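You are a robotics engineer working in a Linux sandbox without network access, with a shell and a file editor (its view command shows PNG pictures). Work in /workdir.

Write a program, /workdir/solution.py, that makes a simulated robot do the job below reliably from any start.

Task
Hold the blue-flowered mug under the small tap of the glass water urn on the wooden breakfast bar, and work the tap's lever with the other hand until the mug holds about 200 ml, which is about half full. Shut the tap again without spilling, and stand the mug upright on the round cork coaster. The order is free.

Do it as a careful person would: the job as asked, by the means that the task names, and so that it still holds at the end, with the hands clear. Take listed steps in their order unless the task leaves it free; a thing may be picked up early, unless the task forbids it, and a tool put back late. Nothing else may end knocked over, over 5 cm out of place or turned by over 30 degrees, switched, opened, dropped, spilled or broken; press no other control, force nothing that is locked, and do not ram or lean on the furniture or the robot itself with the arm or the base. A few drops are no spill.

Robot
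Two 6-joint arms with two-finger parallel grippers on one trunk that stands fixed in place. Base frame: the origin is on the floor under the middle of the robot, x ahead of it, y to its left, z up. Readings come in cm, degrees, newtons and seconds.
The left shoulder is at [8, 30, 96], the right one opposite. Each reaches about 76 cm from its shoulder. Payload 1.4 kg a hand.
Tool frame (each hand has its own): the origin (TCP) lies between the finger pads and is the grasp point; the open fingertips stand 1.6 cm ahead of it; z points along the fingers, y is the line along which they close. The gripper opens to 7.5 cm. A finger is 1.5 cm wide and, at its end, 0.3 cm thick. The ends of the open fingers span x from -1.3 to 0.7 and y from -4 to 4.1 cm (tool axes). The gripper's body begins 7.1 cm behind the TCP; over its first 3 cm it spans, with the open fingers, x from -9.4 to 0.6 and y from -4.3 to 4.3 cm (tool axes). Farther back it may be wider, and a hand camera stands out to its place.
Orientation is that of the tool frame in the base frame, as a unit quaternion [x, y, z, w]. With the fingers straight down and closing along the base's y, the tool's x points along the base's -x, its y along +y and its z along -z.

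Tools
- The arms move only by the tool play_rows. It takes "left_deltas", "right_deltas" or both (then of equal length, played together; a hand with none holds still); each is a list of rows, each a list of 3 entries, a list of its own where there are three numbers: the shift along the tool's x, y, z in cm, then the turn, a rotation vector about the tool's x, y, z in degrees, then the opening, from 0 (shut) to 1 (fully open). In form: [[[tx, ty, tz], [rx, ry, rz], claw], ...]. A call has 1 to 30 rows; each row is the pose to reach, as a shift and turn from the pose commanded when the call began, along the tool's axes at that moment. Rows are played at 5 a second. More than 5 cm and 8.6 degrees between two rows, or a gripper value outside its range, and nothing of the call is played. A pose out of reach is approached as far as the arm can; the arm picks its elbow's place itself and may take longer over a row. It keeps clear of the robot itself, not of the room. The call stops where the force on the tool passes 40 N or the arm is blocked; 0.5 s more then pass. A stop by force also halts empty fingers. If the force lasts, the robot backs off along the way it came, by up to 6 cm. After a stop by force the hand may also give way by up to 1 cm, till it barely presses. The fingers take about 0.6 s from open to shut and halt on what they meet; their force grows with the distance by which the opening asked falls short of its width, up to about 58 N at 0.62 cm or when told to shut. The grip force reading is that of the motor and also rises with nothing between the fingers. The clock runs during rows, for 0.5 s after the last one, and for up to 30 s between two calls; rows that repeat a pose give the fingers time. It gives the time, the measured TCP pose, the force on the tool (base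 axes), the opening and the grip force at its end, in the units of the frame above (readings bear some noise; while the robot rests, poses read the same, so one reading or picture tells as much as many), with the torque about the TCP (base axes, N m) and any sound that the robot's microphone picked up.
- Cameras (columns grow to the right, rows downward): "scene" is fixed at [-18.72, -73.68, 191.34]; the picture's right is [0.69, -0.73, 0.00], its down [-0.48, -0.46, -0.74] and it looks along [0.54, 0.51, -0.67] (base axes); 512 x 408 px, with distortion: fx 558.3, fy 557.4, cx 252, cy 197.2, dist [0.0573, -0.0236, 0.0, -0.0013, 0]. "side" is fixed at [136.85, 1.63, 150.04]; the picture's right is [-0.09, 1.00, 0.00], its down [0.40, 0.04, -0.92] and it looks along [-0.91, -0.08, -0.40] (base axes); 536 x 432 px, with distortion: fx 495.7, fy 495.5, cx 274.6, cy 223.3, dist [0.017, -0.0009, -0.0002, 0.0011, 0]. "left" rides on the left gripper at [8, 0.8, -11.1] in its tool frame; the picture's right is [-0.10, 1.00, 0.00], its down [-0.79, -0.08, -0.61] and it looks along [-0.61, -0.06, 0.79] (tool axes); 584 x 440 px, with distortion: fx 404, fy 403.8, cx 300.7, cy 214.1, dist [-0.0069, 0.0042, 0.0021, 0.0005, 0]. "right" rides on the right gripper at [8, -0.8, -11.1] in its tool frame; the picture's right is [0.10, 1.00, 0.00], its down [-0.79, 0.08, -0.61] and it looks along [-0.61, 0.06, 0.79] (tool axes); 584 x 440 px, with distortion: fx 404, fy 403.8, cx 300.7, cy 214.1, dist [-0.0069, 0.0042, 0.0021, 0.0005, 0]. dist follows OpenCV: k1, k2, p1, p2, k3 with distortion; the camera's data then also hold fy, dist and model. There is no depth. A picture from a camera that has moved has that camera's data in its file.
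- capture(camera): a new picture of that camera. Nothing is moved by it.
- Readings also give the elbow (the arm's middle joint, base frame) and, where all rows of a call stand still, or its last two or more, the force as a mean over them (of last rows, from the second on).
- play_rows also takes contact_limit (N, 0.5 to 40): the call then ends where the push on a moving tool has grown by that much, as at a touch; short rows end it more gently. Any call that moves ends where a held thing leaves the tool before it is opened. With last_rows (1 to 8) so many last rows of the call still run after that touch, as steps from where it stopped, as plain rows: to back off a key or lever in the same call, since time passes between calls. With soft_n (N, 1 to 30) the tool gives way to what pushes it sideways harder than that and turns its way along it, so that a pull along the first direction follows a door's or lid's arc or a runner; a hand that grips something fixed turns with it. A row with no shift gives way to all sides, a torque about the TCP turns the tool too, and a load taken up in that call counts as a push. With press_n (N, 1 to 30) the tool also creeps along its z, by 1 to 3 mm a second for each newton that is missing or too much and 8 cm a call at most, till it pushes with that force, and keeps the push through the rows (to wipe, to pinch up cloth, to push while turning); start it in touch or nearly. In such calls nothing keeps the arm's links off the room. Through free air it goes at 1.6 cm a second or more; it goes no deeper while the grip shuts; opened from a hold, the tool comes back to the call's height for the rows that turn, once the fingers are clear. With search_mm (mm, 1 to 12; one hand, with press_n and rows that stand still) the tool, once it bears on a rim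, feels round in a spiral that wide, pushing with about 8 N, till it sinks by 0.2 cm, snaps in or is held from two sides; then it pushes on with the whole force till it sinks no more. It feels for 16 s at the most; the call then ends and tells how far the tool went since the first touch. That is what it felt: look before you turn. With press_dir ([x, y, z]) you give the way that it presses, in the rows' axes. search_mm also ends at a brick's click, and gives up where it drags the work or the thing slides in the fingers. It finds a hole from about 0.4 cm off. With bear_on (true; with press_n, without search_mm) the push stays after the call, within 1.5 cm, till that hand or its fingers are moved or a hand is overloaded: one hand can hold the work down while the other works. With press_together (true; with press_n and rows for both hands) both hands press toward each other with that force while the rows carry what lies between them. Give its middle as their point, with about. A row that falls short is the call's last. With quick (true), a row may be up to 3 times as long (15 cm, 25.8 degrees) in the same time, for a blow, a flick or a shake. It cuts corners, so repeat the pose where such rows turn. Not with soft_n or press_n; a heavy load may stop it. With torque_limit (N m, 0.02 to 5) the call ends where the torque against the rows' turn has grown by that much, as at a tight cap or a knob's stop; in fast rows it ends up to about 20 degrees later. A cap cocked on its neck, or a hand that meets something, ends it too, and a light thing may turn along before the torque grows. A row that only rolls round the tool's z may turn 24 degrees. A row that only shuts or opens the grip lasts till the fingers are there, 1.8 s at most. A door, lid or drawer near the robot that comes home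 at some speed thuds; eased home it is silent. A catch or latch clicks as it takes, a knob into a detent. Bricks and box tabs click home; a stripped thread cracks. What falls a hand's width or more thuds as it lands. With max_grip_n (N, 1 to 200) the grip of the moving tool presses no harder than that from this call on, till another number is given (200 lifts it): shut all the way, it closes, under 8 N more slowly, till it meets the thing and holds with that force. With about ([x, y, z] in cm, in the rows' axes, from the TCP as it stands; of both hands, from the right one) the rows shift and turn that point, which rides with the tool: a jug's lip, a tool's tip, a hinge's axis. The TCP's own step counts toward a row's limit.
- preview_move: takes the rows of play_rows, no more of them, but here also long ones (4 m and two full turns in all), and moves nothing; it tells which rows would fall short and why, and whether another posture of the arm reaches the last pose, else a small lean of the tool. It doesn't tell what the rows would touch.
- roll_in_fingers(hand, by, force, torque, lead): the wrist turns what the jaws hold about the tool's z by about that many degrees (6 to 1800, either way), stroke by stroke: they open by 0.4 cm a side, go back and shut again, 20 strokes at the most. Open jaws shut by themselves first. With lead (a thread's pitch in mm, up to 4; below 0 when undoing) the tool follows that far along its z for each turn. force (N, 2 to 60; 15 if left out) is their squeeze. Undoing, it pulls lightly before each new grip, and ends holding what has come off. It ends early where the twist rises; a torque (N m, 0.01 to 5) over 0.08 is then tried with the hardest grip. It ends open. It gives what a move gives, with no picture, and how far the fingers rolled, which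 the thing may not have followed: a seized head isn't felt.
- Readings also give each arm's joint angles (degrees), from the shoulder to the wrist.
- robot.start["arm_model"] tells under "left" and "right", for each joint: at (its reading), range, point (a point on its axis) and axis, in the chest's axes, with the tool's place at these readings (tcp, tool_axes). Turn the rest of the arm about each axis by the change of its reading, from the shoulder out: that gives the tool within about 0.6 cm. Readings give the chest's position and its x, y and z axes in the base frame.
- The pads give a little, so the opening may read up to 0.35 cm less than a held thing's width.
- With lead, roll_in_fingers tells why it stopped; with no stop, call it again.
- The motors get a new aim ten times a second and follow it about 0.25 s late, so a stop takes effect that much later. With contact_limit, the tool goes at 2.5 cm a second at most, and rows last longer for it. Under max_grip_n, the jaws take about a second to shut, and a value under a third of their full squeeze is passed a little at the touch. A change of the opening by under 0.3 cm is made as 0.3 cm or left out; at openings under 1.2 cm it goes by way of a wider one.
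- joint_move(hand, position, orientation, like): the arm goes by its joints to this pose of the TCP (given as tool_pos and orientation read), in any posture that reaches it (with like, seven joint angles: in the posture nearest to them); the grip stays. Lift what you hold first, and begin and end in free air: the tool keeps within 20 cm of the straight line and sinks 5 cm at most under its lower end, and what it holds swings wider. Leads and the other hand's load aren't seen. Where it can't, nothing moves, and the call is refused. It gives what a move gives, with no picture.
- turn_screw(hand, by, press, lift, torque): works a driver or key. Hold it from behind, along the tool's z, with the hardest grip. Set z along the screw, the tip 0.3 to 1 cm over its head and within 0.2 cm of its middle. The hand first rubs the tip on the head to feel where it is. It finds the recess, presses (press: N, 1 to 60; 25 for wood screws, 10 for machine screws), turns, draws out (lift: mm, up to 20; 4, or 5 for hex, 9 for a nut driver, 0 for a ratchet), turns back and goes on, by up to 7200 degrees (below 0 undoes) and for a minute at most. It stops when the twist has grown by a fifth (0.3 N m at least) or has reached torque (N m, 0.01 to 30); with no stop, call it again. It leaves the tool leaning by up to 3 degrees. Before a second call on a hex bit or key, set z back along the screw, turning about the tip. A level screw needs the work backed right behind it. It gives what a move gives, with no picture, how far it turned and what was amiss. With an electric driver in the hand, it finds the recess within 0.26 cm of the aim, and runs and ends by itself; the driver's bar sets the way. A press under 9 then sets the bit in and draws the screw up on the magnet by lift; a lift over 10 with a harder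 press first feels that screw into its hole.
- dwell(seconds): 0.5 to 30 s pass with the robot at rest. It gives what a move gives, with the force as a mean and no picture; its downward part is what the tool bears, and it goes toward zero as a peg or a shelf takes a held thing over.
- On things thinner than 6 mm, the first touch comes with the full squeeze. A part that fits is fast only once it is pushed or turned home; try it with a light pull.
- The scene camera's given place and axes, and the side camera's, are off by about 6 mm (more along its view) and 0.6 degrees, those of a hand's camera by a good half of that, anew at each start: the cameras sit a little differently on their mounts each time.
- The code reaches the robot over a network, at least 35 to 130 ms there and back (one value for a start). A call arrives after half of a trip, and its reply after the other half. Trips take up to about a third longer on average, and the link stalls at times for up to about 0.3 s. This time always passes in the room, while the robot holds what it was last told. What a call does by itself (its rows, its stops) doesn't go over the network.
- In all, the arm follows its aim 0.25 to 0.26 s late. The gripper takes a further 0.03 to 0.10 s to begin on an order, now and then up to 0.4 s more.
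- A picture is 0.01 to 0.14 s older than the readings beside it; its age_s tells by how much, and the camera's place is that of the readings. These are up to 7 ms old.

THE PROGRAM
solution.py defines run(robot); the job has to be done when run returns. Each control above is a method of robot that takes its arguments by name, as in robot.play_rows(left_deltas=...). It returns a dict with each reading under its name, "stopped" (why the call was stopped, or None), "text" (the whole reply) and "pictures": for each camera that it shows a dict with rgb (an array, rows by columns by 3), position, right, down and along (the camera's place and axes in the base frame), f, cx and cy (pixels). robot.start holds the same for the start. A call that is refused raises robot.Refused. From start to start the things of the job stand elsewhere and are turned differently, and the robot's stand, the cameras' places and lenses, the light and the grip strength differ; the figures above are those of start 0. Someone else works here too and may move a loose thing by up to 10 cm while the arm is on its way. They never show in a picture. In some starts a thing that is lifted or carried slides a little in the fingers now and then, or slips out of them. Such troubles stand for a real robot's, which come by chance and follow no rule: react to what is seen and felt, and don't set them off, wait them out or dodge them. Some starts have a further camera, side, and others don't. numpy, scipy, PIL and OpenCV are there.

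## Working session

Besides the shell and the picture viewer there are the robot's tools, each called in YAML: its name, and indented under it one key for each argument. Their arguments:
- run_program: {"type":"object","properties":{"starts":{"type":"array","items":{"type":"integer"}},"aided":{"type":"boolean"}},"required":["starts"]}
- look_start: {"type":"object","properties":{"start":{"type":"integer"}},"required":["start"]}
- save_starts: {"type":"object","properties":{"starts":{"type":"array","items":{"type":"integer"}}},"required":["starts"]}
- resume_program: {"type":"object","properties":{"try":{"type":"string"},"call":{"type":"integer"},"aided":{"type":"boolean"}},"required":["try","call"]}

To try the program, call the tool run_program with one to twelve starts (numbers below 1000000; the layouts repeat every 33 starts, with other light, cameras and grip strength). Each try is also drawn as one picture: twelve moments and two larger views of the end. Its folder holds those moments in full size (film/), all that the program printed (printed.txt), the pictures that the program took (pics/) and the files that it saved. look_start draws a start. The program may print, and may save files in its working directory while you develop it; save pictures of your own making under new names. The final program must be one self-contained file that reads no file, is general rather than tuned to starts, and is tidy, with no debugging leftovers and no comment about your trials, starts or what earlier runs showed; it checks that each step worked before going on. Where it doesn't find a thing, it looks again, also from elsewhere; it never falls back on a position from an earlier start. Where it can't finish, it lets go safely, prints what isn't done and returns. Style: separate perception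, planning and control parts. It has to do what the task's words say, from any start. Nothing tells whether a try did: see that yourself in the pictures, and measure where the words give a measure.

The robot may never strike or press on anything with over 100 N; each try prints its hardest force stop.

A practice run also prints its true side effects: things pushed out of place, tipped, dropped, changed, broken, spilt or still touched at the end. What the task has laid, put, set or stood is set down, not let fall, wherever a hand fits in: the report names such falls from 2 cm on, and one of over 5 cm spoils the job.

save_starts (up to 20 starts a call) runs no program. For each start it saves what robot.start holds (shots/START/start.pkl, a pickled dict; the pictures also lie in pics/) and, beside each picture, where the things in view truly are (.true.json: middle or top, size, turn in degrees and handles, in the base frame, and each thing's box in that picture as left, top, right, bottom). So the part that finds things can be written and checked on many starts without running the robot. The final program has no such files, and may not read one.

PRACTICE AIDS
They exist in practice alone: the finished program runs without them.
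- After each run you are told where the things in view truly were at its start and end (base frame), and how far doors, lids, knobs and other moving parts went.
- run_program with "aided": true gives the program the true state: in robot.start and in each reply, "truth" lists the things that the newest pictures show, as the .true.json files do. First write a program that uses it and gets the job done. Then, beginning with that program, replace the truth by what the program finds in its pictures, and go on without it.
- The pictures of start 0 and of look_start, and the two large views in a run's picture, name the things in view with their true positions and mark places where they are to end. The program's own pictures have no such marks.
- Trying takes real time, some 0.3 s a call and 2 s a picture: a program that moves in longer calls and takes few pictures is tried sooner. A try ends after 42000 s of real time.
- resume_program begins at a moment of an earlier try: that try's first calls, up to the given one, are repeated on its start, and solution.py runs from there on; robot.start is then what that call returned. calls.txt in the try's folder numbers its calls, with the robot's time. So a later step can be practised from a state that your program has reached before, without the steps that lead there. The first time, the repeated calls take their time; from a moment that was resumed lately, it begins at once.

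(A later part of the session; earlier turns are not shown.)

```bash
cd /workdir; cat src/40_urn.py src/50_planning.py
```

```text
# =====================================================================
# Perception: the urn and its tap
# =====================================================================

# The urn's frame has its origin on the bar under the lever's pivot and x along the shut lever.
URN_AXIS = np.array([-12.3, 0.0, 0.0])
STAND_RADIUS, STAND_UNDER, STAND_TOP = 9.85, 12.35, 13.85
LEGS = URN_AXIS + 8.0 * level(np.arange(45, 360, 90))
GLASS_RADIUS, GLASS_TOP = 8.75, 25.0
PIPE_HEIGHT, PIPE_RADIUS = 15.8, 0.66
SPOUT = np.array([1.5, 0.0, 13.6])
LEVER_HEIGHT, LEVER_LENGTH, LEVER_RADIUS = 18.15, 4.96, 0.47


def stand_outline(eye):
    facing = bearing(eye - URN_AXIS) + np.linspace(-60, 60, 20)
    parts = [Edges.ring(STAND_RADIUS, z, facing).moved(frame(URN_AXIS)) for z in (STAND_UNDER, STAND_TOP)]
    for leg in LEGS:
        edges = Edges.rod(leg + 0.5 * UP, leg + STAND_UNDER * UP, 1.05, eye, 8)
        sight = edges.points + (eye - edges.points) * (STAND_UNDER - edges.points[:, 2:]) / (eye[2] - edges.points[:, 2:])
        parts.append(replace(edges, seen=np.hypot(*(sight - URN_AXIS)[:, :2].T) > STAND_RADIUS + 0.3))
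    return Edges.join(parts)


def lever_outline(eye, angle):
    lever = level(angle)
    tip = LEVER_LENGTH * lever + LEVER_HEIGHT * UP
    end = 0.3 * unit(np.cross(lever, eye - tip))
    return Edges.join([Edges.rod(tip - 5.2 * lever, tip - 0.3 * lever, LEVER_RADIUS, eye, 16),
                       Edges.line(tip - end, tip + end, lever, 4)])


def tap_outline(eye):
    return Edges.join([lever_outline(eye, 0.0), Edges.rod((-3.2, 0, PIPE_HEIGHT), (-0.9, 0, PIPE_HEIGHT), PIPE_RADIUS, eye, 6),
                       Edges.rod(SPOUT + 0.2 * UP, SPOUT + 1.1 * UP, PIPE_RADIUS, eye, 4)])


def any_edge(drop):
    return np.hypot(drop("light"), drop("cool")) / 0.3


def hide_behind_urn(view, pose):
    around = level(np.arange(0, 360, 15))
    hull = URN_AXIS + np.vstack([STAND_RADIUS * around + STAND_UNDER * UP, GLASS_RADIUS * around + GLASS_TOP * UP])
    view.cover(carry(pose, hull), np.linalg.norm(carry(pose, hull.mean(0)) - view.eye) + 10)


def fit_urn(views, pose, turned=2.0, shift=1.0, height=0.5):
    """The urn's pose, if it is near the given one."""
    def placed(x):
        return pose @ frame(URN_AXIS / 2) @ frame(x[1:], turn(2, x[0])) @ frame(-URN_AXIS / 2)

    def outline(x, view):
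        eye = carry(inverse(placed(x)), view.eye)
        return Edges.join([stand_outline(eye), tap_outline(eye)]).moved(placed(x))

    x, share, seen = fit_outline(views, outline, any_edge, (turned, shift, shift, height), (1, 2, 3))
    note("   fit_urn", [v.name for v in views] if len(views) < 4 else len(views), x, round(share, 2), seen)
    return placed(x) if share > 0.4 and seen >= 40 else None


def lever_angle(view, urn):
    """How far the lever stands open."""
    angles = np.arange(-6, 50, 1.0)
    scores = []
    for angle in angles:
        edges = lever_outline(carry(inverse(urn), view.eye), angle).moved(urn)
        strength = edge_profiles(view, edges, any_edge, np.arange(-1, 1.1, 0.5))[2]
        scores.append((np.minimum(strength, 2).mean(1) * view.locate(edges.points)[1]).mean())
    note("   lever", angles[np.argmax(scores)], np.max(scores).round(2))
    return angles[np.argmax(scores)]


def urn_scores(view, places):
    """How much a view looks like the urn, clear water over a wooden stand, with its axis at each of the places."""
    toward = unit((view.eye - places) * (1, 1, 0))[..., None, :]
    angles = np.radians(np.linspace(-65, 65, 7))[:, None]
    out = np.cos(angles) * toward + np.sin(angles) * np.cross(toward, UP)
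    score = 0.0
    for radius, height, sign in ((STAND_RADIUS, 13.1, -2), (GLASS_RADIUS, 16.0, 1), (GLASS_RADIUS, 19.0, 0.5), (GLASS_RADIUS, 22.0, 0.5)):
        china, shown = view.values("china", places[..., None, :] + radius * out + height * UP)
        score = score + sign * (china - 0.65 * shown).mean(-1)
    return score


def find_urn(views, bar):
    """The urn's pose; the search begins with the tap pointing at the bar's near end."""
    places = bar.sheet(1.0)
    scores = sum(urn_scores(view, places) for view in views)
    return fit_urn(views, frame(places.reshape(-1, 3)[scores.argmax()], bar.pose[:3, :3]) @ frame(-URN_AXIS), 4.0, 1.6)


# =====================================================================
# Planning: room, free moves and places to look from
# =====================================================================

OPENING = 4.4
RESTS = {side: frame((31.5, y, 110.0), hand_axes(0, 45)) for side, y in zip(SIDES, (41.0, -41.0))}


def other(side):
    return SIDES[1 - SIDES.index(side)]


def from_box(points, low, high):
    beyond = np.maximum(np.subtract(low, points), points - high)
    return np.linalg.norm(np.maximum(beyond, 0), axis=-1) + np.minimum(beyond.max(-1), 0)


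def from_drum(points, radius, height):
    return from_box(np.stack([np.hypot(points[..., 0], points[..., 1]), points[..., 2]], -1), (-radius, 0), (radius, height))


def from_balls(centres, radii):
    """An obstacle made of balls."""
    return lambda points: (cdist(points.reshape(-1, 3), centres) - radii).min(1).reshape(points.shape[:-1])


@dataclass
class Scene:
    """Where things were last seen. The methods are obstacles: they tell how far points are from a thing."""
    bar: Bar
    urn: np.ndarray
    coaster: np.ndarray
    mug: np.ndarray

    def from_furniture(self, points):
        slab = from_box(carry(inverse(self.bar.pose), points), (-200, -BAR_WIDTH / 2, -100), (0, BAR_WIDTH / 2, 0.3))
        return np.minimum(slab, from_drum(carry(inverse(self.urn), points) - URN_AXIS, STAND_RADIUS, GLASS_TOP))

    def from_tap(self, points):
        local = carry(inverse(self.urn), points)
        return np.minimum(from_box(local, (-3, -0.8, SPOUT[2]), (2.2, 0.8, LEVER_HEIGHT)),
                          from_box(local, (-1, -0.5, LEVER_HEIGHT - 0.5), (LEVER_LENGTH, 0.5, LEVER_HEIGHT + 0.5)))

    def from_mug(self, points):
        local = carry(inverse(self.mug), points)
        return np.minimum(from_drum(local, MUG_RIM, MUG_HEIGHT), from_box(local, (0, -0.6, 2.0), (8.2, 0.6, 9.5)))


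def clearance(arm, q, obstacles, gap=OPENING):
    centres, radii = arm.balls(q, gap)
    return np.min([(obstacle(centres) - radii).min(-1) for obstacle in obstacles], 0)


def strain(slack, room):
    """0 for an arm at ease; it rises towards joint limits and obstacles, and is infinite too near them."""
    value = np.maximum(0, (14 - slack) / 6) ** 2 + np.maximum(0, (3.5 - room) / 1.5) ** 2
    return np.where((slack > 2) & (room > 0.5), value, np.inf)


def strain_at(arm, poses, obstacles, gap=OPENING):
    q = arm.joints(poses)
    slack, room = arm.slack(q), np.zeros(q.shape[:-1])
    if (slack > 2).any():
        room[slack > 2] = clearance(arm, q[slack > 2], obstacles, gap)
    return strain(slack, room)


def travel(a, b):
    return np.linalg.norm((a - b) * (1, 1, 0.7, 0.4, 0.4, 0.3), axis=-1)


def way_back(previous, node):
    """The nodes of a shortest path, from its source to the node."""
    nodes = [node]
    while previous[nodes[-1]] >= 0:
        nodes.append(previous[nodes[-1]])
    return nodes[::-1]


def plan_route(arm, start, goal, rest, obstacles, gap):
    """Joint angles at the corners of a way for the empty hand, drawing back or rising where it has to."""
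    dodges = ((5, 0), (12, 0), (0, 6), (6, 6), (13, 8), (5, 16))
    poses = [start, goal, rest] + [shifted(drawn_back(end, back), up * UP) for end in (start, goal) for back, up in dodges]
    q = arm.joints(np.array(poses))
    a, b = np.triu_indices(len(q), 1)
    steps = q[a, None] + (q[b] - q[a])[:, None] * np.linspace(0, 1, 30)[:, None]
    room, slack = clearance(arm, steps, obstacles, gap), arm.slack(steps)
    tightest = min(1.0, room[0, 0] - 0.3, room[0, -1] - 0.3)
    free = (room.min(1) > tightest) & (slack.min(1) > min(1.0, slack[0, 0] - 0.5, slack[0, -1] - 0.5))
    cost = 4 + travel(q[a], q[b]) * (1 + (np.maximum(0, 4 - room) ** 2).mean(1))
    graph = sparse.csr_matrix((cost[free], (a[free], b[free])), shape=(len(q), len(q)))
    far, previous = dijkstra(graph, directed=False, indices=0, return_predecessors=True)
    if np.isinf(far[1]):
        raise NoWay("there is no free way for the hand")
    return q[way_back(previous, 1)]


def plan_vantages(arm, camera, near, target, obstacles, screens, distance, elevation):
    """Tool poses from which the camera sees the target past the screens and the fingers, each from its own bearing, best first."""
    azimuths, rises, spans = np.meshgrid(np.arange(0, 360, 15.0), elevation + np.arange(-14, 8, 7.0),
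                                         distance * np.array([0.9, 1.05, 1.25, 1.5]), indexing="ij")
    facing = turn(2, azimuths + 90) @ turn(0, -90 - rises)
    eyes = target - spans[..., None] * facing[..., 2]
    cameras = frame(eyes[..., None, :], facing[..., None, :, :] @ turn(2, np.arange(0, 360, 15.0)) @ turn(0, -13.0))
    poses = cameras @ inverse(camera)
    sights = target + (eyes - target)[..., None, :] * np.linspace(0.1, 1, 19)[:, None]
    hidden = np.maximum(0, 3.5 - np.min([screen(sights).min(-1) for screen in screens], 0))
    cost = np.where(hidden < 3, hidden ** 2, np.inf) + ((rises - elevation) / 6) ** 2 + (4 * (spans / distance - 1)) ** 2
    cost = cost[..., None] + strain_at(arm, poses, obstacles) + travel(arm.joints(poses), near) / 25
    cost, poses = cost.reshape(len(cost), -1), poses.reshape(len(cost), -1, 4, 4)
    return [poses[k, cost[k].argmin()] for k in np.argsort(cost.min(1)) if np.isfinite(cost[k].min())]


# =====================================================================
# Planning: grips, the station at the tap, and the mug's way
# =====================================================================

LIFT = 1.6
FILL_SPOT = np.array([2.8, 0.0, LIFT])
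YAWS = np.arange(0, 360, 15.0)
PINCH_HEIGHTS = {50: 7.6, 62: 8.8, 74: 9.65}  # by the hand's pitch: as deep as the finger fits into the mug
HOVER, STAND_OFF = 3.2, 9.0  # how far short of a grasp the hand stops to look


@dataclass(frozen=True)
class Grip:
    """A hold on the mug: by the handle (flank 0), or by the wall at the rim to the hand's left (1) or right (-1)."""
    side: str
    pitch: float
    flank: int = 0
    heading: float = 180.0  # the hand's, counted from the handle's bearing

    def tool(self):
        """The tool's pose in the mug's frame."""
        if self.flank == 0:
            return frame((6.3, 0.0, 6.8), hand_axes(180, self.pitch))
        place = (1.0, 3.5 * self.flank, PINCH_HEIGHTS[self.pitch])
        return frame(axes=turn(2, self.heading)) @ frame(place, turn(0, -5.0 * self.flank) @ hand_axes(0, self.pitch))

    def short_of(self, grasp, cm):
        """A pose some way behind the grasp, with the fingertips clear of the rim."""
        rise = MUG_HEIGHT + 2.4 - PINCH_HEIGHTS[self.pitch] if self.flank else 0.25 * cm
        return shifted(grasp, rise * UP - cm * unit(grasp[..., :3, 2] * (1, 1, 0)))

    def fits(self):
        """Whether the handle is where this grip needs it."""
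        return self.heading == 180 if self.flank == 0 else abs(wrap(self.heading + 100 * self.flank)) > 50

    def risk(self):
        return abs(self.pitch - 55) / 10 if self.flank == 0 else 1.5 + (self.pitch - 50) / 5


HANDLE_GRIPS = [Grip(side, pitch) for side in SIDES for pitch in (45, 55, 65)]
RIM_GRIPS = [Grip(side, pitch, flank, 0.0) for side in SIDES for pitch in PINCH_HEIGHTS for flank in (1, -1)]


@dataclass
class Station:
    """How the one hand holds the mug under the tap and the other turns the lever."""
    grip: Grip
    yaw: float  # the handle's bearing in the urn's frame
    pitch: float
    angle: float

    def mug(self, urn):
        return urn @ frame(FILL_SPOT, turn(2, self.yaw))

    def lever(self, urn, angle):
        """The tool's pose on the lever when that stands open by the angle."""
        return urn @ frame(axes=turn(2, angle)) @ frame((3.3, 0.0, LEVER_HEIGHT + 0.25), hand_axes(180, self.pitch))


def plan_station(arms, scene):
    """The easiest station; the hand nearer the coaster is preferred for the mug."""
    best = (np.inf, None)
    yaws = np.arange(-120, 121, 5.0)
    for grip, pitch, angle in itertools.product(HANDLE_GRIPS, (60, 70, 80, 90), (35, 27, 20)):
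        holder, worker = arms[grip.side], arms[other(grip.side)]
        station = Station(grip, yaws, pitch, angle)
        turning = station.lever(scene.urn, np.linspace(-3, angle, 5))
        turning = np.concatenate([turning, drawn_back(turning[:1], 5.0)])
        cost = strain_at(worker, turning, [scene.from_furniture], 3.0).max()
        if np.isfinite(cost):
            centres, radii = worker.balls(worker.joints(turning), 2.0)
            swept = from_balls(centres.reshape(-1, 3), np.tile(radii, len(turning)))
            cost = cost + strain_at(holder, station.mug(scene.urn) @ grip.tool(), [scene.from_furniture, scene.from_tap, swept], 1.0)
            cost += grip.risk() + abs(pitch - 80) / 10 + (35 - angle) / 8
            cost += 5 * (np.linalg.norm(holder.base - scene.coaster) > np.linalg.norm(worker.base - scene.coaster))
            if cost.min() < best[0]:
                best = (cost.min(), replace(station, yaw=yaws[cost.argmin()]))
    if best[1] is None:
        raise Trouble("the hands cannot both reach the tap")
    note("   station", best)
    return best[1]


class Roadmap:
    """The ways in which the mug can be carried over the bar, set down and taken again by either hand.

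    Its nodes are (grip, the hand's heading from the handle, place, the mug's yaw) for a held mug, then (place, yaw)
    for a standing one. Place 0 and yaw 0 are the mug's present ones, and place 1 is the goal.
    """

    def __init__(self, arms, scene, goal, full):
        self.scene = scene
        self.grips = HANDLE_GRIPS + RIM_GRIPS
        places = carry(scene.urn, grid(FILL_SPOT[0] + 3.5 * np.arange(-5, 6), 3.5 * np.arange(-10, 11))).reshape(-1, 3)
        places = places[(scene.bar.inset(places) > 1.0) & (scene.from_furniture(places + 6 * UP) > MUG_RIM + 1)
                        & (np.linalg.norm(places - scene.coaster, axis=1) > COASTER_RADIUS + MUG_FOOT)]
        self.places = np.vstack([scene.mug[:3, 3], goal, places])
        self.places[:, 2] = scene.urn[2, 3]
        self.yaws = bearing(scene.mug[:3, 0]) + YAWS
        carrying, changing = np.moveaxis(np.array([self.costs(arms, grip, full) for grip in self.grips]), 1, 0)
        self.held = np.arange(carrying.size, dtype=np.int32).reshape(carrying.shape)
        self.standing = carrying.size + self.held[0, 0]
        spans = cdist(self.places, self.places)
        off_coaster = np.linalg.norm(self.places - scene.coaster, axis=1)
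        reach = np.where(off_coaster < COASTER_RADIUS + MUG_FOOT, 12.0, 5.2)
        a, b = np.nonzero(np.triu(spans < np.maximum(reach, reach[:, None])))
        edges = [(self.held, np.broadcast_to(self.standing, self.held.shape), changing)]
        for step in (-1, 0, 1):
            length = np.hypot(spans[a, b], 2.5 * step)[:, None].astype(np.float32) + 0.01
            cost = length * (carrying[:, :, a] + np.roll(carrying, step, -1)[:, :, b]) / 2
            edges.append((self.held[:, :, a], np.roll(self.held, step, -1)[:, :, b], cost))
        first, second, cost = (np.concatenate([edge[k][np.isfinite(edge[2])] for edge in edges]) for k in range(3))
        self.graph = sparse.csr_matrix((cost, (first, second)), shape=(self.standing.max() + 1,) * 2)

    def costs(self, arms, grip, full):
        """What a centimetre of carrying costs with the grip, and what taking or leaving the mug does."""
        scene, arm, idle = self.scene, arms[grip.side], arms[other(grip.side)]
        obstacles = [scene.from_furniture, scene.from_tap, from_balls(*idle.balls(idle.joints(RESTS[other(grip.side)]), OPENING))]
        grasps = frame(self.places[:, None], turn(2, self.yaws)) @ grip.tool()
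        inset = scene.bar.inset(self.places)
        carrying = 1 + strain_at(arm, shifted(grasps, LIFT * UP), obstacles, 1.0) + np.maximum(0, 5 - inset)[:, None] ** 2 / 2
        if grip.flank:
            carrying += 3 * (scene.from_furniture(self.places + 9 * UP) < 7.5)[:, None]
        approach = grasps, grip.short_of(grasps, HOVER), grip.short_of(grasps, STAND_OFF)
        changing = np.max([strain_at(arm, poses, obstacles) for poses in approach], 0)
        changing = 40 + 15 * (changing + grip.risk() + 10 * (full and grip.flank != 0))
        changing[2:] += 15 * np.maximum(0, 7 - inset[2:, None])
        changing[2:][(inset[2:] < 4.5) | (np.linalg.norm(self.places[2:] - scene.coaster, axis=1) < 9.5)] = np.inf
        carrying[0] = np.minimum(carrying[0], 20)
        costs = np.full((2, len(YAWS)) + carrying.shape, np.inf, np.float32)
        for k, heading in enumerate(YAWS):
            if replace(grip, heading=heading).fits():
                costs[:, k] = np.roll([carrying, changing], -k if grip.flank else 0, -1)
        return costs

    def nodes(self, grip):
        """The nodes of a mug held with the grip, by place and yaw."""
        kind = self.grips.index(replace(grip, heading=0.0) if grip.flank else grip)
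        return self.held[kind, list(YAWS).index(grip.heading)]

    def first_leg(self, grip, goals):
        """From the present grip (None for a standing mug) towards the cheapest of the goal nodes.

        Returns the grip for the first leg, the mug's poses along it, and whether it ends at the goal.
        """
        source = self.standing[0, 0] if grip is None else self.nodes(grip)[0, 0]
        far, previous = dijkstra(self.graph, directed=False, indices=source, return_predecessors=True)
        goals = np.ravel(goals)
        if np.isinf(far[goals].min()):
            raise NoWay("the hands have no way to bring the mug there")
        way = way_back(previous, goals[far[goals].argmin()])
        legs = [list(nodes) for held, nodes in itertools.groupby(way, lambda node: node < self.held.size) if held]
        kinds, headings, places, yaws = np.unravel_index(legs[0], self.held.shape)
        note("   legs", round(far[goals].min()), [(lambda k, h, p, y: (self.grips[k[0]].side[0], self.grips[k[0]].pitch, self.grips[k[0]].flank, int(YAWS[h[0]]), self.places[p[-1], :2].round().tolist(), round(wrap(self.yaws[y[-1]]))))(*np.unravel_index(leg, self.held.shape)) for leg in legs])
        poses = frame(self.places[places], turn(2, self.yaws[yaws]))
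        return replace(self.grips[kinds[0]], heading=YAWS[headings[0]]), list(poses), len(legs) == 1
```

```bash
cd /workdir; cat src/60_control.py src/65_mug_control.py
```

```text
# =====================================================================
# Control: the arms
# =====================================================================

FULL_GAP = 7.5
ROW, CALL_END = 0.2, 0.6  # seconds that a row takes, and that pass after a call's last one


class Hand:
    """One hand. Poses are true poses; the command leads them by what the soft joints give to load and friction."""

    def __init__(self, body, side):
        self.body, self.side, self.arm = body, side, body.rig.arms[side]
        self.opening = FULL_GAP
        self.centre = np.zeros(3)  # of the weight borne, in the tool frame
        self.start_anew()

    def start_anew(self):
        """Takes the present pose for the commanded one, as the robot does after a stop."""
        self.weight, self.arm.bend = 0.0, np.zeros(6)
        self.goal, self.wanted = self.pose, self.joints
        self.trim, self.drift = np.zeros(6), np.zeros(6)
        self.aim = read_pose(self.body.reading, self.side)

    @property
    def pose(self):
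        return self.arm.true(read_pose(self.body.reading, self.side))

    @property
    def joints(self):
        return self.arm.joints(self.pose)

    @property
    def gap(self):
        return self.body.reading[f"{self.side}_finger_gap"]

    @property
    def balls(self):
        return self.arm.balls(self.joints, self.gap)

    def command(self, pose):
        """The next pose to command so that the tool goes to this one."""
        q = self.arm.joints(pose) + self.trim
        self.drift = np.clip(self.drift + (q - self.wanted) / 0.2, -1, 1)
        self.goal, self.wanted = pose, q
        sag = self.arm.sag(pose, self.weight, self.centre)
        self.arm.bend = sag * (0, 0, 0, -0.28, -0.28, -0.28)
        return self.arm.as_read(q + sag + self.drift * self.arm.friction(q))

    def commands(self, poses, weight=None):
        """Commands for a pose a row, while the weight borne changes evenly to the one given."""
        weights = np.linspace(self.weight, self.weight if weight is None else weight, len(poses) + 1)[1:]
        return [self.command(pose) for pose, self.weight in zip(poses, weights)]

    def follow(self, poses, weight=None):
        self.body.play({self.side: self.commands(poses, weight)})

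    def sweep(self, corners):
        """Poses, one a row, along straight lines between joint angles."""
        self.trim[:] = 0
        poses = []
        for a, b in zip(corners, corners[1:]):
            fine = self.arm.pose(np.linspace(a, b, 21))
            rows = 20 * max(max(far / 3.2, angle / 6.5) for far, angle in map(apart, fine, fine[1:]))
            poses += list(self.arm.pose(np.linspace(a, b, int(rows) + 2))[1:])
        return poses + poses[-1:]

    def reach(self, goal, cm=1.2, within=0.25, weight=None):
        """Goes straight to the goal, and takes up what friction leaves of the move."""
        self.follow(between(self.goal, goal, cm, 4.0) + [goal], weight)
        for _ in range(4):
            far, angle = apart(self.pose, goal)
            if far < within and angle < 1.2:
                return
            error = self.arm.joints(goal) - self.joints
            self.trim = np.clip(self.trim + np.clip(error, -1, 1) * (np.abs(error) > 0.1), -2.5, 2.5)
            self.follow([goal] * 2)

    def fingers(self, opening):
        self.opening = opening
        self.body.play({self.side: [self.aim] * 2})
        return self.gap


class Body:
    """The link to the robot: it plays rows for the hands and takes pictures."""

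    def __init__(self, robot):
        self.robot, self.rig, self.reading = robot, Rig(robot.start), robot.start
        self.hands = {side: Hand(self, side) for side in SIDES}
        self.fixed_cameras = [name for name in self.rig.mounts if name not in SIDES]
        self.scene = None

    @property
    def clock(self):
        return self.reading["clock"]

    def play(self, commands):
        """Plays one commanded pose a row for each hand named."""
        rows = {}
        for side, poses in commands.items():
            rows[side] = [self.hands[side].aim]
            for pose in poses:
                rows[side] += between(rows[side][-1], pose, 4.8, 8.4)
        count = max(map(len, rows.values()))
        for first in range(1, count, 30):
            deltas = {}
            for side, poses in rows.items():
                hand = self.hands[side]
                aims = [poses[min(k, len(poses) - 1)] for k in range(first, min(first + 30, count))]
                deltas[f"{side}_deltas"] = [[step[:3, 3].tolist(), rotvec(step[:3, :3]).tolist(), hand.opening / FULL_GAP]
                                            for step in inverse(hand.aim) @ np.array(aims)]
                hand.aim = aims[-1]
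            self.reading = self.robot.play_rows(**deltas)
            why = self.reading["stopped"] or next((key for key in self.reading if "out of reach" in key), None)
            if why:
                for side in commands:
                    self.hands[side].start_anew()
                raise Trouble(f"a move ended early ({why})")

    def look(self, name):
        """A new picture, with what the arms and the urn hide in it."""
        picture = self.robot.capture(camera=name)["pictures"][name]
        view = self.rig.view(name, picture, self.hands[name].gap if name in SIDES else None)
        for side in SIDES:
            if side != name:
                view.cover_balls(*self.hands[side].balls)
        if self.scene:
            hide_behind_urn(view, self.scene.urn)
        return view

    def fixed_looks(self):
        return [self.look(name) for name in self.fixed_cameras]

    def obstacles(self, side):
        return [self.scene.from_furniture, self.scene.from_tap, self.scene.from_mug, from_balls(*self.hands[other(side)].balls)]

    def go(self, side, goal):
        """Takes an empty hand to the goal, round whatever is in the way."""
        hand = self.hands[side]
        if apart(hand.goal, goal) > (0.1, 0.1):
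            route = plan_route(hand.arm, hand.goal, goal, RESTS[side], self.obstacles(side), max(hand.gap, hand.opening))
            hand.follow(hand.sweep(route))

    def rest(self, side):
        self.go(side, RESTS[side])

    def vantages(self, side, target, distance, elevation):
        obstacles, hand = self.obstacles(side), self.hands[side]
        return plan_vantages(hand.arm, self.rig.camera(side), hand.joints, target, obstacles,
                             [obstacles[0], obstacles[-1]], distance, elevation)

    def visit(self, side, target, distance, elevation, count):
        """Takes a hand to some vantages on the target, one after the other."""
        for vantage in self.vantages(side, target, distance, elevation)[:count]:
            try:
                self.go(side, vantage)
            except NoWay:
                continue
            yield vantage


# =====================================================================
# Control: looking round
# =====================================================================

# For the left hand, and mirrored for the right: place, heading, pitch, roll and opening.
FIRST_TOUR = [((36, 38, 120), 20, 50, 95, FULL_GAP), ((34, 18, 122), 0, 55, 105, 0), ((34, 28, 134), -5, 70, 110, 0),
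              ((36, 24, 116), -10, 42, 45, FULL_GAP), ((36, 26, 118), -35, 55, 0, FULL_GAP),
              ((34, 26, 117), 0, 42, -75, 0), ((34, 34, 118), -15, 50, 75, 0)]
SECOND_TOUR = [((40, 42, 130), 10, 55, 90, 0), ((42, 16, 134), 10, 55, 100, 0), ((38, 22, 128), -20, 45, 60, 0),
               ((36, 36, 124), -30, 40, 0, 0), ((32, 30, 120), -5, 55, 95, 0)]


def mirrored(side, place, heading, pitch, roll):
    sign = 1 if side == "left" else -1
    return frame(np.multiply(place, (1, sign, 1)), hand_axes(sign * heading, pitch, sign * roll))


def raise_hands(body):
    """Draws both hands back from the bar and lifts them over it."""
    commands = {}
    for side, hand in body.hands.items():
        y = hand.pose[1, 3]
        corners = [hand.pose, frame((28, y, 90), hand.pose[:3, :3]), frame((28, y, 104), hand_axes(0, 20)),
                   mirrored(side, (30, 34, 116), 0, 50, 30)]
        commands[side] = hand.commands(smoothed(corners, 3.0, 6.0, 1))
    body.play(commands)


def tour(body, stops):
    """Pictures from both hands at each of the stops."""
    views = []
    for *where, opening in stops:
        commands = {}
        for side, hand in body.hands.items():
            hand.opening = opening
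            commands[side] = hand.commands(hand.sweep([hand.joints, hand.arm.joints(mirrored(side, *where))]))
        body.play(commands)
        views += [body.look(side) for side in SIDES]
    return views


def survey(body):
    """Calibrates the arms and cameras, and finds the things of the job."""
    views = []
    raise_hands(body)
    for stops in (FIRST_TOUR, SECOND_TOUR):
        fresh = tour(body, stops) + body.fixed_looks()
        views += fresh
        pairs = matched_sights(views)
        if not pairs or min(body.rig.calibrate(views, pairs).values()) < 30:
            continue
        bar = find_bar(views, pairs)
        urn = find_urn(views, bar) if bar else None
        if urn is None:
            continue
        for view in fresh:
            hide_behind_urn(view, urn)
        coaster, mug = find_coaster(fresh, bar), find_mug(fresh, bar)
        if coaster is not None and mug is not None:
            body.scene = Scene(bar, urn, coaster, mug)
            for hand in body.hands.values():
                hand.goal = hand.pose
            return
    raise Trouble("the urn, the mug and the coaster were not all found")


def search(body, find, last_place, free_sides):
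    """Looks for a thing all over the bar, from more and more places, till it is found."""
    for turn_number in range(4):
        views = []
        for side in free_sides:
            vantages = body.vantages(side, last_place, 38.0, 40.0)
            if vantages:
                body.go(side, vantages[2 * turn_number % len(vantages)])
                views.append(body.look(side))
                body.rest(side)
        found = find(views + body.fixed_looks(), body.scene.bar)
        if found is not None:
            return found
    raise Trouble("a thing is not to be seen on the bar")


# =====================================================================
# Control: handling the mug
# =====================================================================

MUG_WEIGHT, WATER_WEIGHT = 2.3, 0.0098  # N, and N per ml
EMPTY_GAP, WIDEST_GAP = 0.12, 1.8  # the fingers' gap on the mug or the lever lies between these


class Carrier:
    """Takes, carries and sets down the mug, handing it on by way of the bar where one grip will not do."""

    def __init__(self, body):
        self.body, self.scene = body, body.scene
        self.grip = self.pattern = None
        self.in_hand = None  # the mug's pose in the holding tool's frame
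        self.floor = None  # the bar's height as the holding hand finds it
        self.water = 0.0

    @property
    def hand(self):
        return self.body.hands[self.grip.side]

    @property
    def weight(self):
        return MUG_WEIGHT + WATER_WEIGHT * self.water

    def off_coaster(self, mug):
        return np.linalg.norm((mug[:3, 3] - self.scene.coaster)[:2])

    def ground(self, mug):
        """The height of the coaster over the bar, if the mug is above it."""
        return COASTER_HEIGHT * (self.off_coaster(mug) < COASTER_RADIUS + MUG_FOOT)

    def lifted(self, mug):
        """The mug's pose, upright and just clear of the bar and of the coaster if that is near."""
        near = self.off_coaster(mug) < COASTER_RADIUS + MUG_FOOT + 3
        return frame((*mug[:2, 3], self.floor + LIFT + COASTER_HEIGHT * near), turn(2, bearing(mug[:3, 0])))

    def sight(self, side, handle=False):
        """Measures the standing mug with a hand's camera; returns how far it is from where it was expected."""
        view = self.body.look(side)
        mug = fit_mug([view], self.scene.mug, shift=1.3, height=0.5)
        if mug is None:
            raise Trouble("the mug is not where it was")
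        if handle:
            turned = with_handle([view] + self.body.fixed_looks(), mug, trust=0.25)
            mug = mug if turned is None else turned
        far, angle = apart(mug, self.scene.mug)
        self.scene.mug = mug
        return far, angle

    def pick_up(self, grip):
        body, hand = self.body, self.body.hands[grip.side]
        body.rest(other(grip.side))
        hand.opening = OPENING
        body.go(grip.side, grip.short_of(self.scene.mug @ grip.tool(), STAND_OFF))
        if self.sight(grip.side, handle=True)[1] > 20:
            raise Trouble("the mug's handle is not where it was")
        for _ in range(3):
            hand.reach(grip.short_of(self.scene.mug @ grip.tool(), HOVER), within=0.4)
            if self.sight(grip.side)[0] < 0.7:
                break
        else:
            raise Trouble("the mug does not keep its place")
        mug = self.scene.mug
        self.grip, self.in_hand, self.floor = grip, inverse(grip.tool()), mug[2, 3] - self.ground(mug)
        hand.reach(mug @ grip.tool(), cm=0.7)
        if not EMPTY_GAP < hand.fingers(0.0) < WIDEST_GAP:
            raise Trouble("the fingers missed the mug")
        view = body.look(grip.side)
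        seated = fit_mug([view], mug, tilt=2.0 if grip.flank else 0.1, shift=0.4, height=0.15)
        mug = mug if seated is None else seated
        self.in_hand, self.pattern = inverse(hand.pose) @ mug, Pattern(view, mug)
        hand.centre = carry(self.in_hand, (0.3, 0, 4.5))
        hand.reach(shifted(hand.goal, LIFT * UP), cm=0.3, within=0.5, weight=self.weight)
        self.check_hold()

    def check_hold(self):
        """Measures how the mug lies in the fingers now."""
        hand = self.hand
        mug = self.pattern.follow(self.body.look(hand.side), hand.pose @ self.in_hand, hand.pose)
        if mug is None or hand.gap < EMPTY_GAP or apart(mug @ self.grip.tool(), hand.pose)[1] > 14:
            raise Trouble("the mug has slipped")
        self.scene.mug, self.in_hand = mug, inverse(hand.pose) @ mug

    def hold_at(self, mug):
        """Brings the held mug to a nearby pose."""
        self.hand.reach(mug @ inverse(self.in_hand), cm=0.6, within=0.35, weight=self.weight)
        self.scene.mug = self.hand.pose @ self.in_hand

    def carry_along(self, poses):
        """Carries the mug low over the bar, and checks the hold every hand's width."""
        corners = [self.hand.goal @ self.in_hand] + [self.lifted(pose) for pose in poses]
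        way = [pose for a, b in zip(corners, corners[1:]) for pose in between(a, b, 2.0, 8.0)]
        for piece in np.array_split(way, np.ceil(len(way) / 7)):
            piece = smoothed([self.hand.goal @ self.in_hand, *piece], 1.1, 4.1, 5)
            self.hand.follow([pose @ inverse(self.in_hand) for pose in piece])
            self.check_hold()
        self.hold_at(corners[-1])

    def set_down(self):
        """Lowers the mug till it bears its own weight, lets go and draws back."""
        hand, grip = self.hand, self.grip
        if hand.opening == 0 and hand.gap > EMPTY_GAP:
            mug = hand.goal @ self.in_hand
            self.scene.mug = frame((*mug[:2, 3], self.floor + self.ground(mug)), turn(2, bearing(mug[:3, 0])))
            hand.follow(smoothed([hand.goal, self.scene.mug @ inverse(self.in_hand)], 0.35, 2.0, 3))
            hand.follow([shifted(hand.goal, -0.2 * UP)] * 6, weight=0.0)
        self.grip, hand.weight = None, 0.0
        hand.fingers(OPENING)
        hand.follow(smoothed([hand.goal] + [grip.short_of(hand.pose, cm) for cm in (HOVER, STAND_OFF)], 1.0, 4.0, 1))

    def bring(self, goal, grip=None):
        """Carries the mug to the goal pose: held with the grip, or else held in any way in which it can be set down there."""
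        for _ in range(8):
            roadmap = Roadmap(self.body.rig.arms, self.scene, goal[:3, 3], self.water > 0)
            ends = roadmap.standing[1]
            if grip:
                ends = roadmap.nodes(grip)[1, np.abs(wrap(roadmap.yaws - bearing(goal[:3, 0]))).argmin()]
            first_grip, poses, arrives = roadmap.first_leg(self.grip, ends)
            if self.grip is None:
                self.pick_up(first_grip)
            if arrives and grip:
                poses[-1] = goal
            self.carry_along(poses[1:] or poses)
            if arrives:
                return
            self.set_down()
            self.sight(first_grip.side, handle=True)
        raise Trouble("the mug does not get there")

    def coaster_in(self, view):
        """Where the coaster is, measured against the mug in the same picture."""
        scene = self.scene
        mug = fit_mug([view], scene.mug, tilt=1.0, shift=1.3, height=0.7)
        if mug is None:
            return None
        view.cover(mug_hull(mug), np.linalg.norm(mug[:3, 3] - view.eye) - MUG_RIM)
        skew = (mug - scene.mug)[:3, 3]
        top = self.floor + COASTER_HEIGHT if self.grip else scene.mug[2, 3]
        coaster = fit_coaster([view], np.r_[scene.coaster[:2], top] + skew, 1.3)
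        return None if coaster is None else coaster - skew

    def sight_coaster(self, free_sides):
        """Looks for the coaster under the mug, then anywhere on the bar; returns how far the mug is from its middle."""
        body, scene = self.body, self.scene
        hand_views = (body.look(side) for side in free_sides for _ in body.visit(side, scene.coaster + 3 * UP, 32.0, 42.0, 3))
        fixed_views = (body.look(name) for name in body.fixed_cameras)
        coaster = next((c for c in map(self.coaster_in, itertools.chain(hand_views, fixed_views)) if c is not None), None)
        scene.coaster = search(body, find_coaster, scene.coaster, free_sides) if coaster is None else coaster
        return self.off_coaster(scene.mug)

    def stand_on_coaster(self):
        body, scene = self.body, self.scene
        nearer_first = sorted(SIDES, key=lambda side: np.linalg.norm(body.hands[side].arm.base - scene.coaster))
        for _ in range(5):
            if self.grip is None and self.off_coaster(scene.mug) < COASTER_RADIUS:
                if self.sight_coaster(nearer_first) < COASTER_RADIUS - MUG_FOOT:
                    return
            self.bring(frame(scene.coaster))
            helper = other(self.grip.side)
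            near = self.sight_coaster([helper]) < 3.0
            body.rest(helper)
            if near:
                self.check_hold()
                self.hold_at(self.lifted(frame(scene.coaster, scene.mug[:3, :3])))
                self.set_down()
        raise Trouble("the mug does not stand well on the coaster")

    def recover(self):
        """Sets the mug down if it is held, takes the hands away, and finds the mug again."""
        if self.grip:
            self.set_down()
        for side in SIDES:
            self.body.rest(side)
        self.scene.mug = search(self.body, find_mug, carry(self.scene.mug, (0, 0, 5)), SIDES)
```

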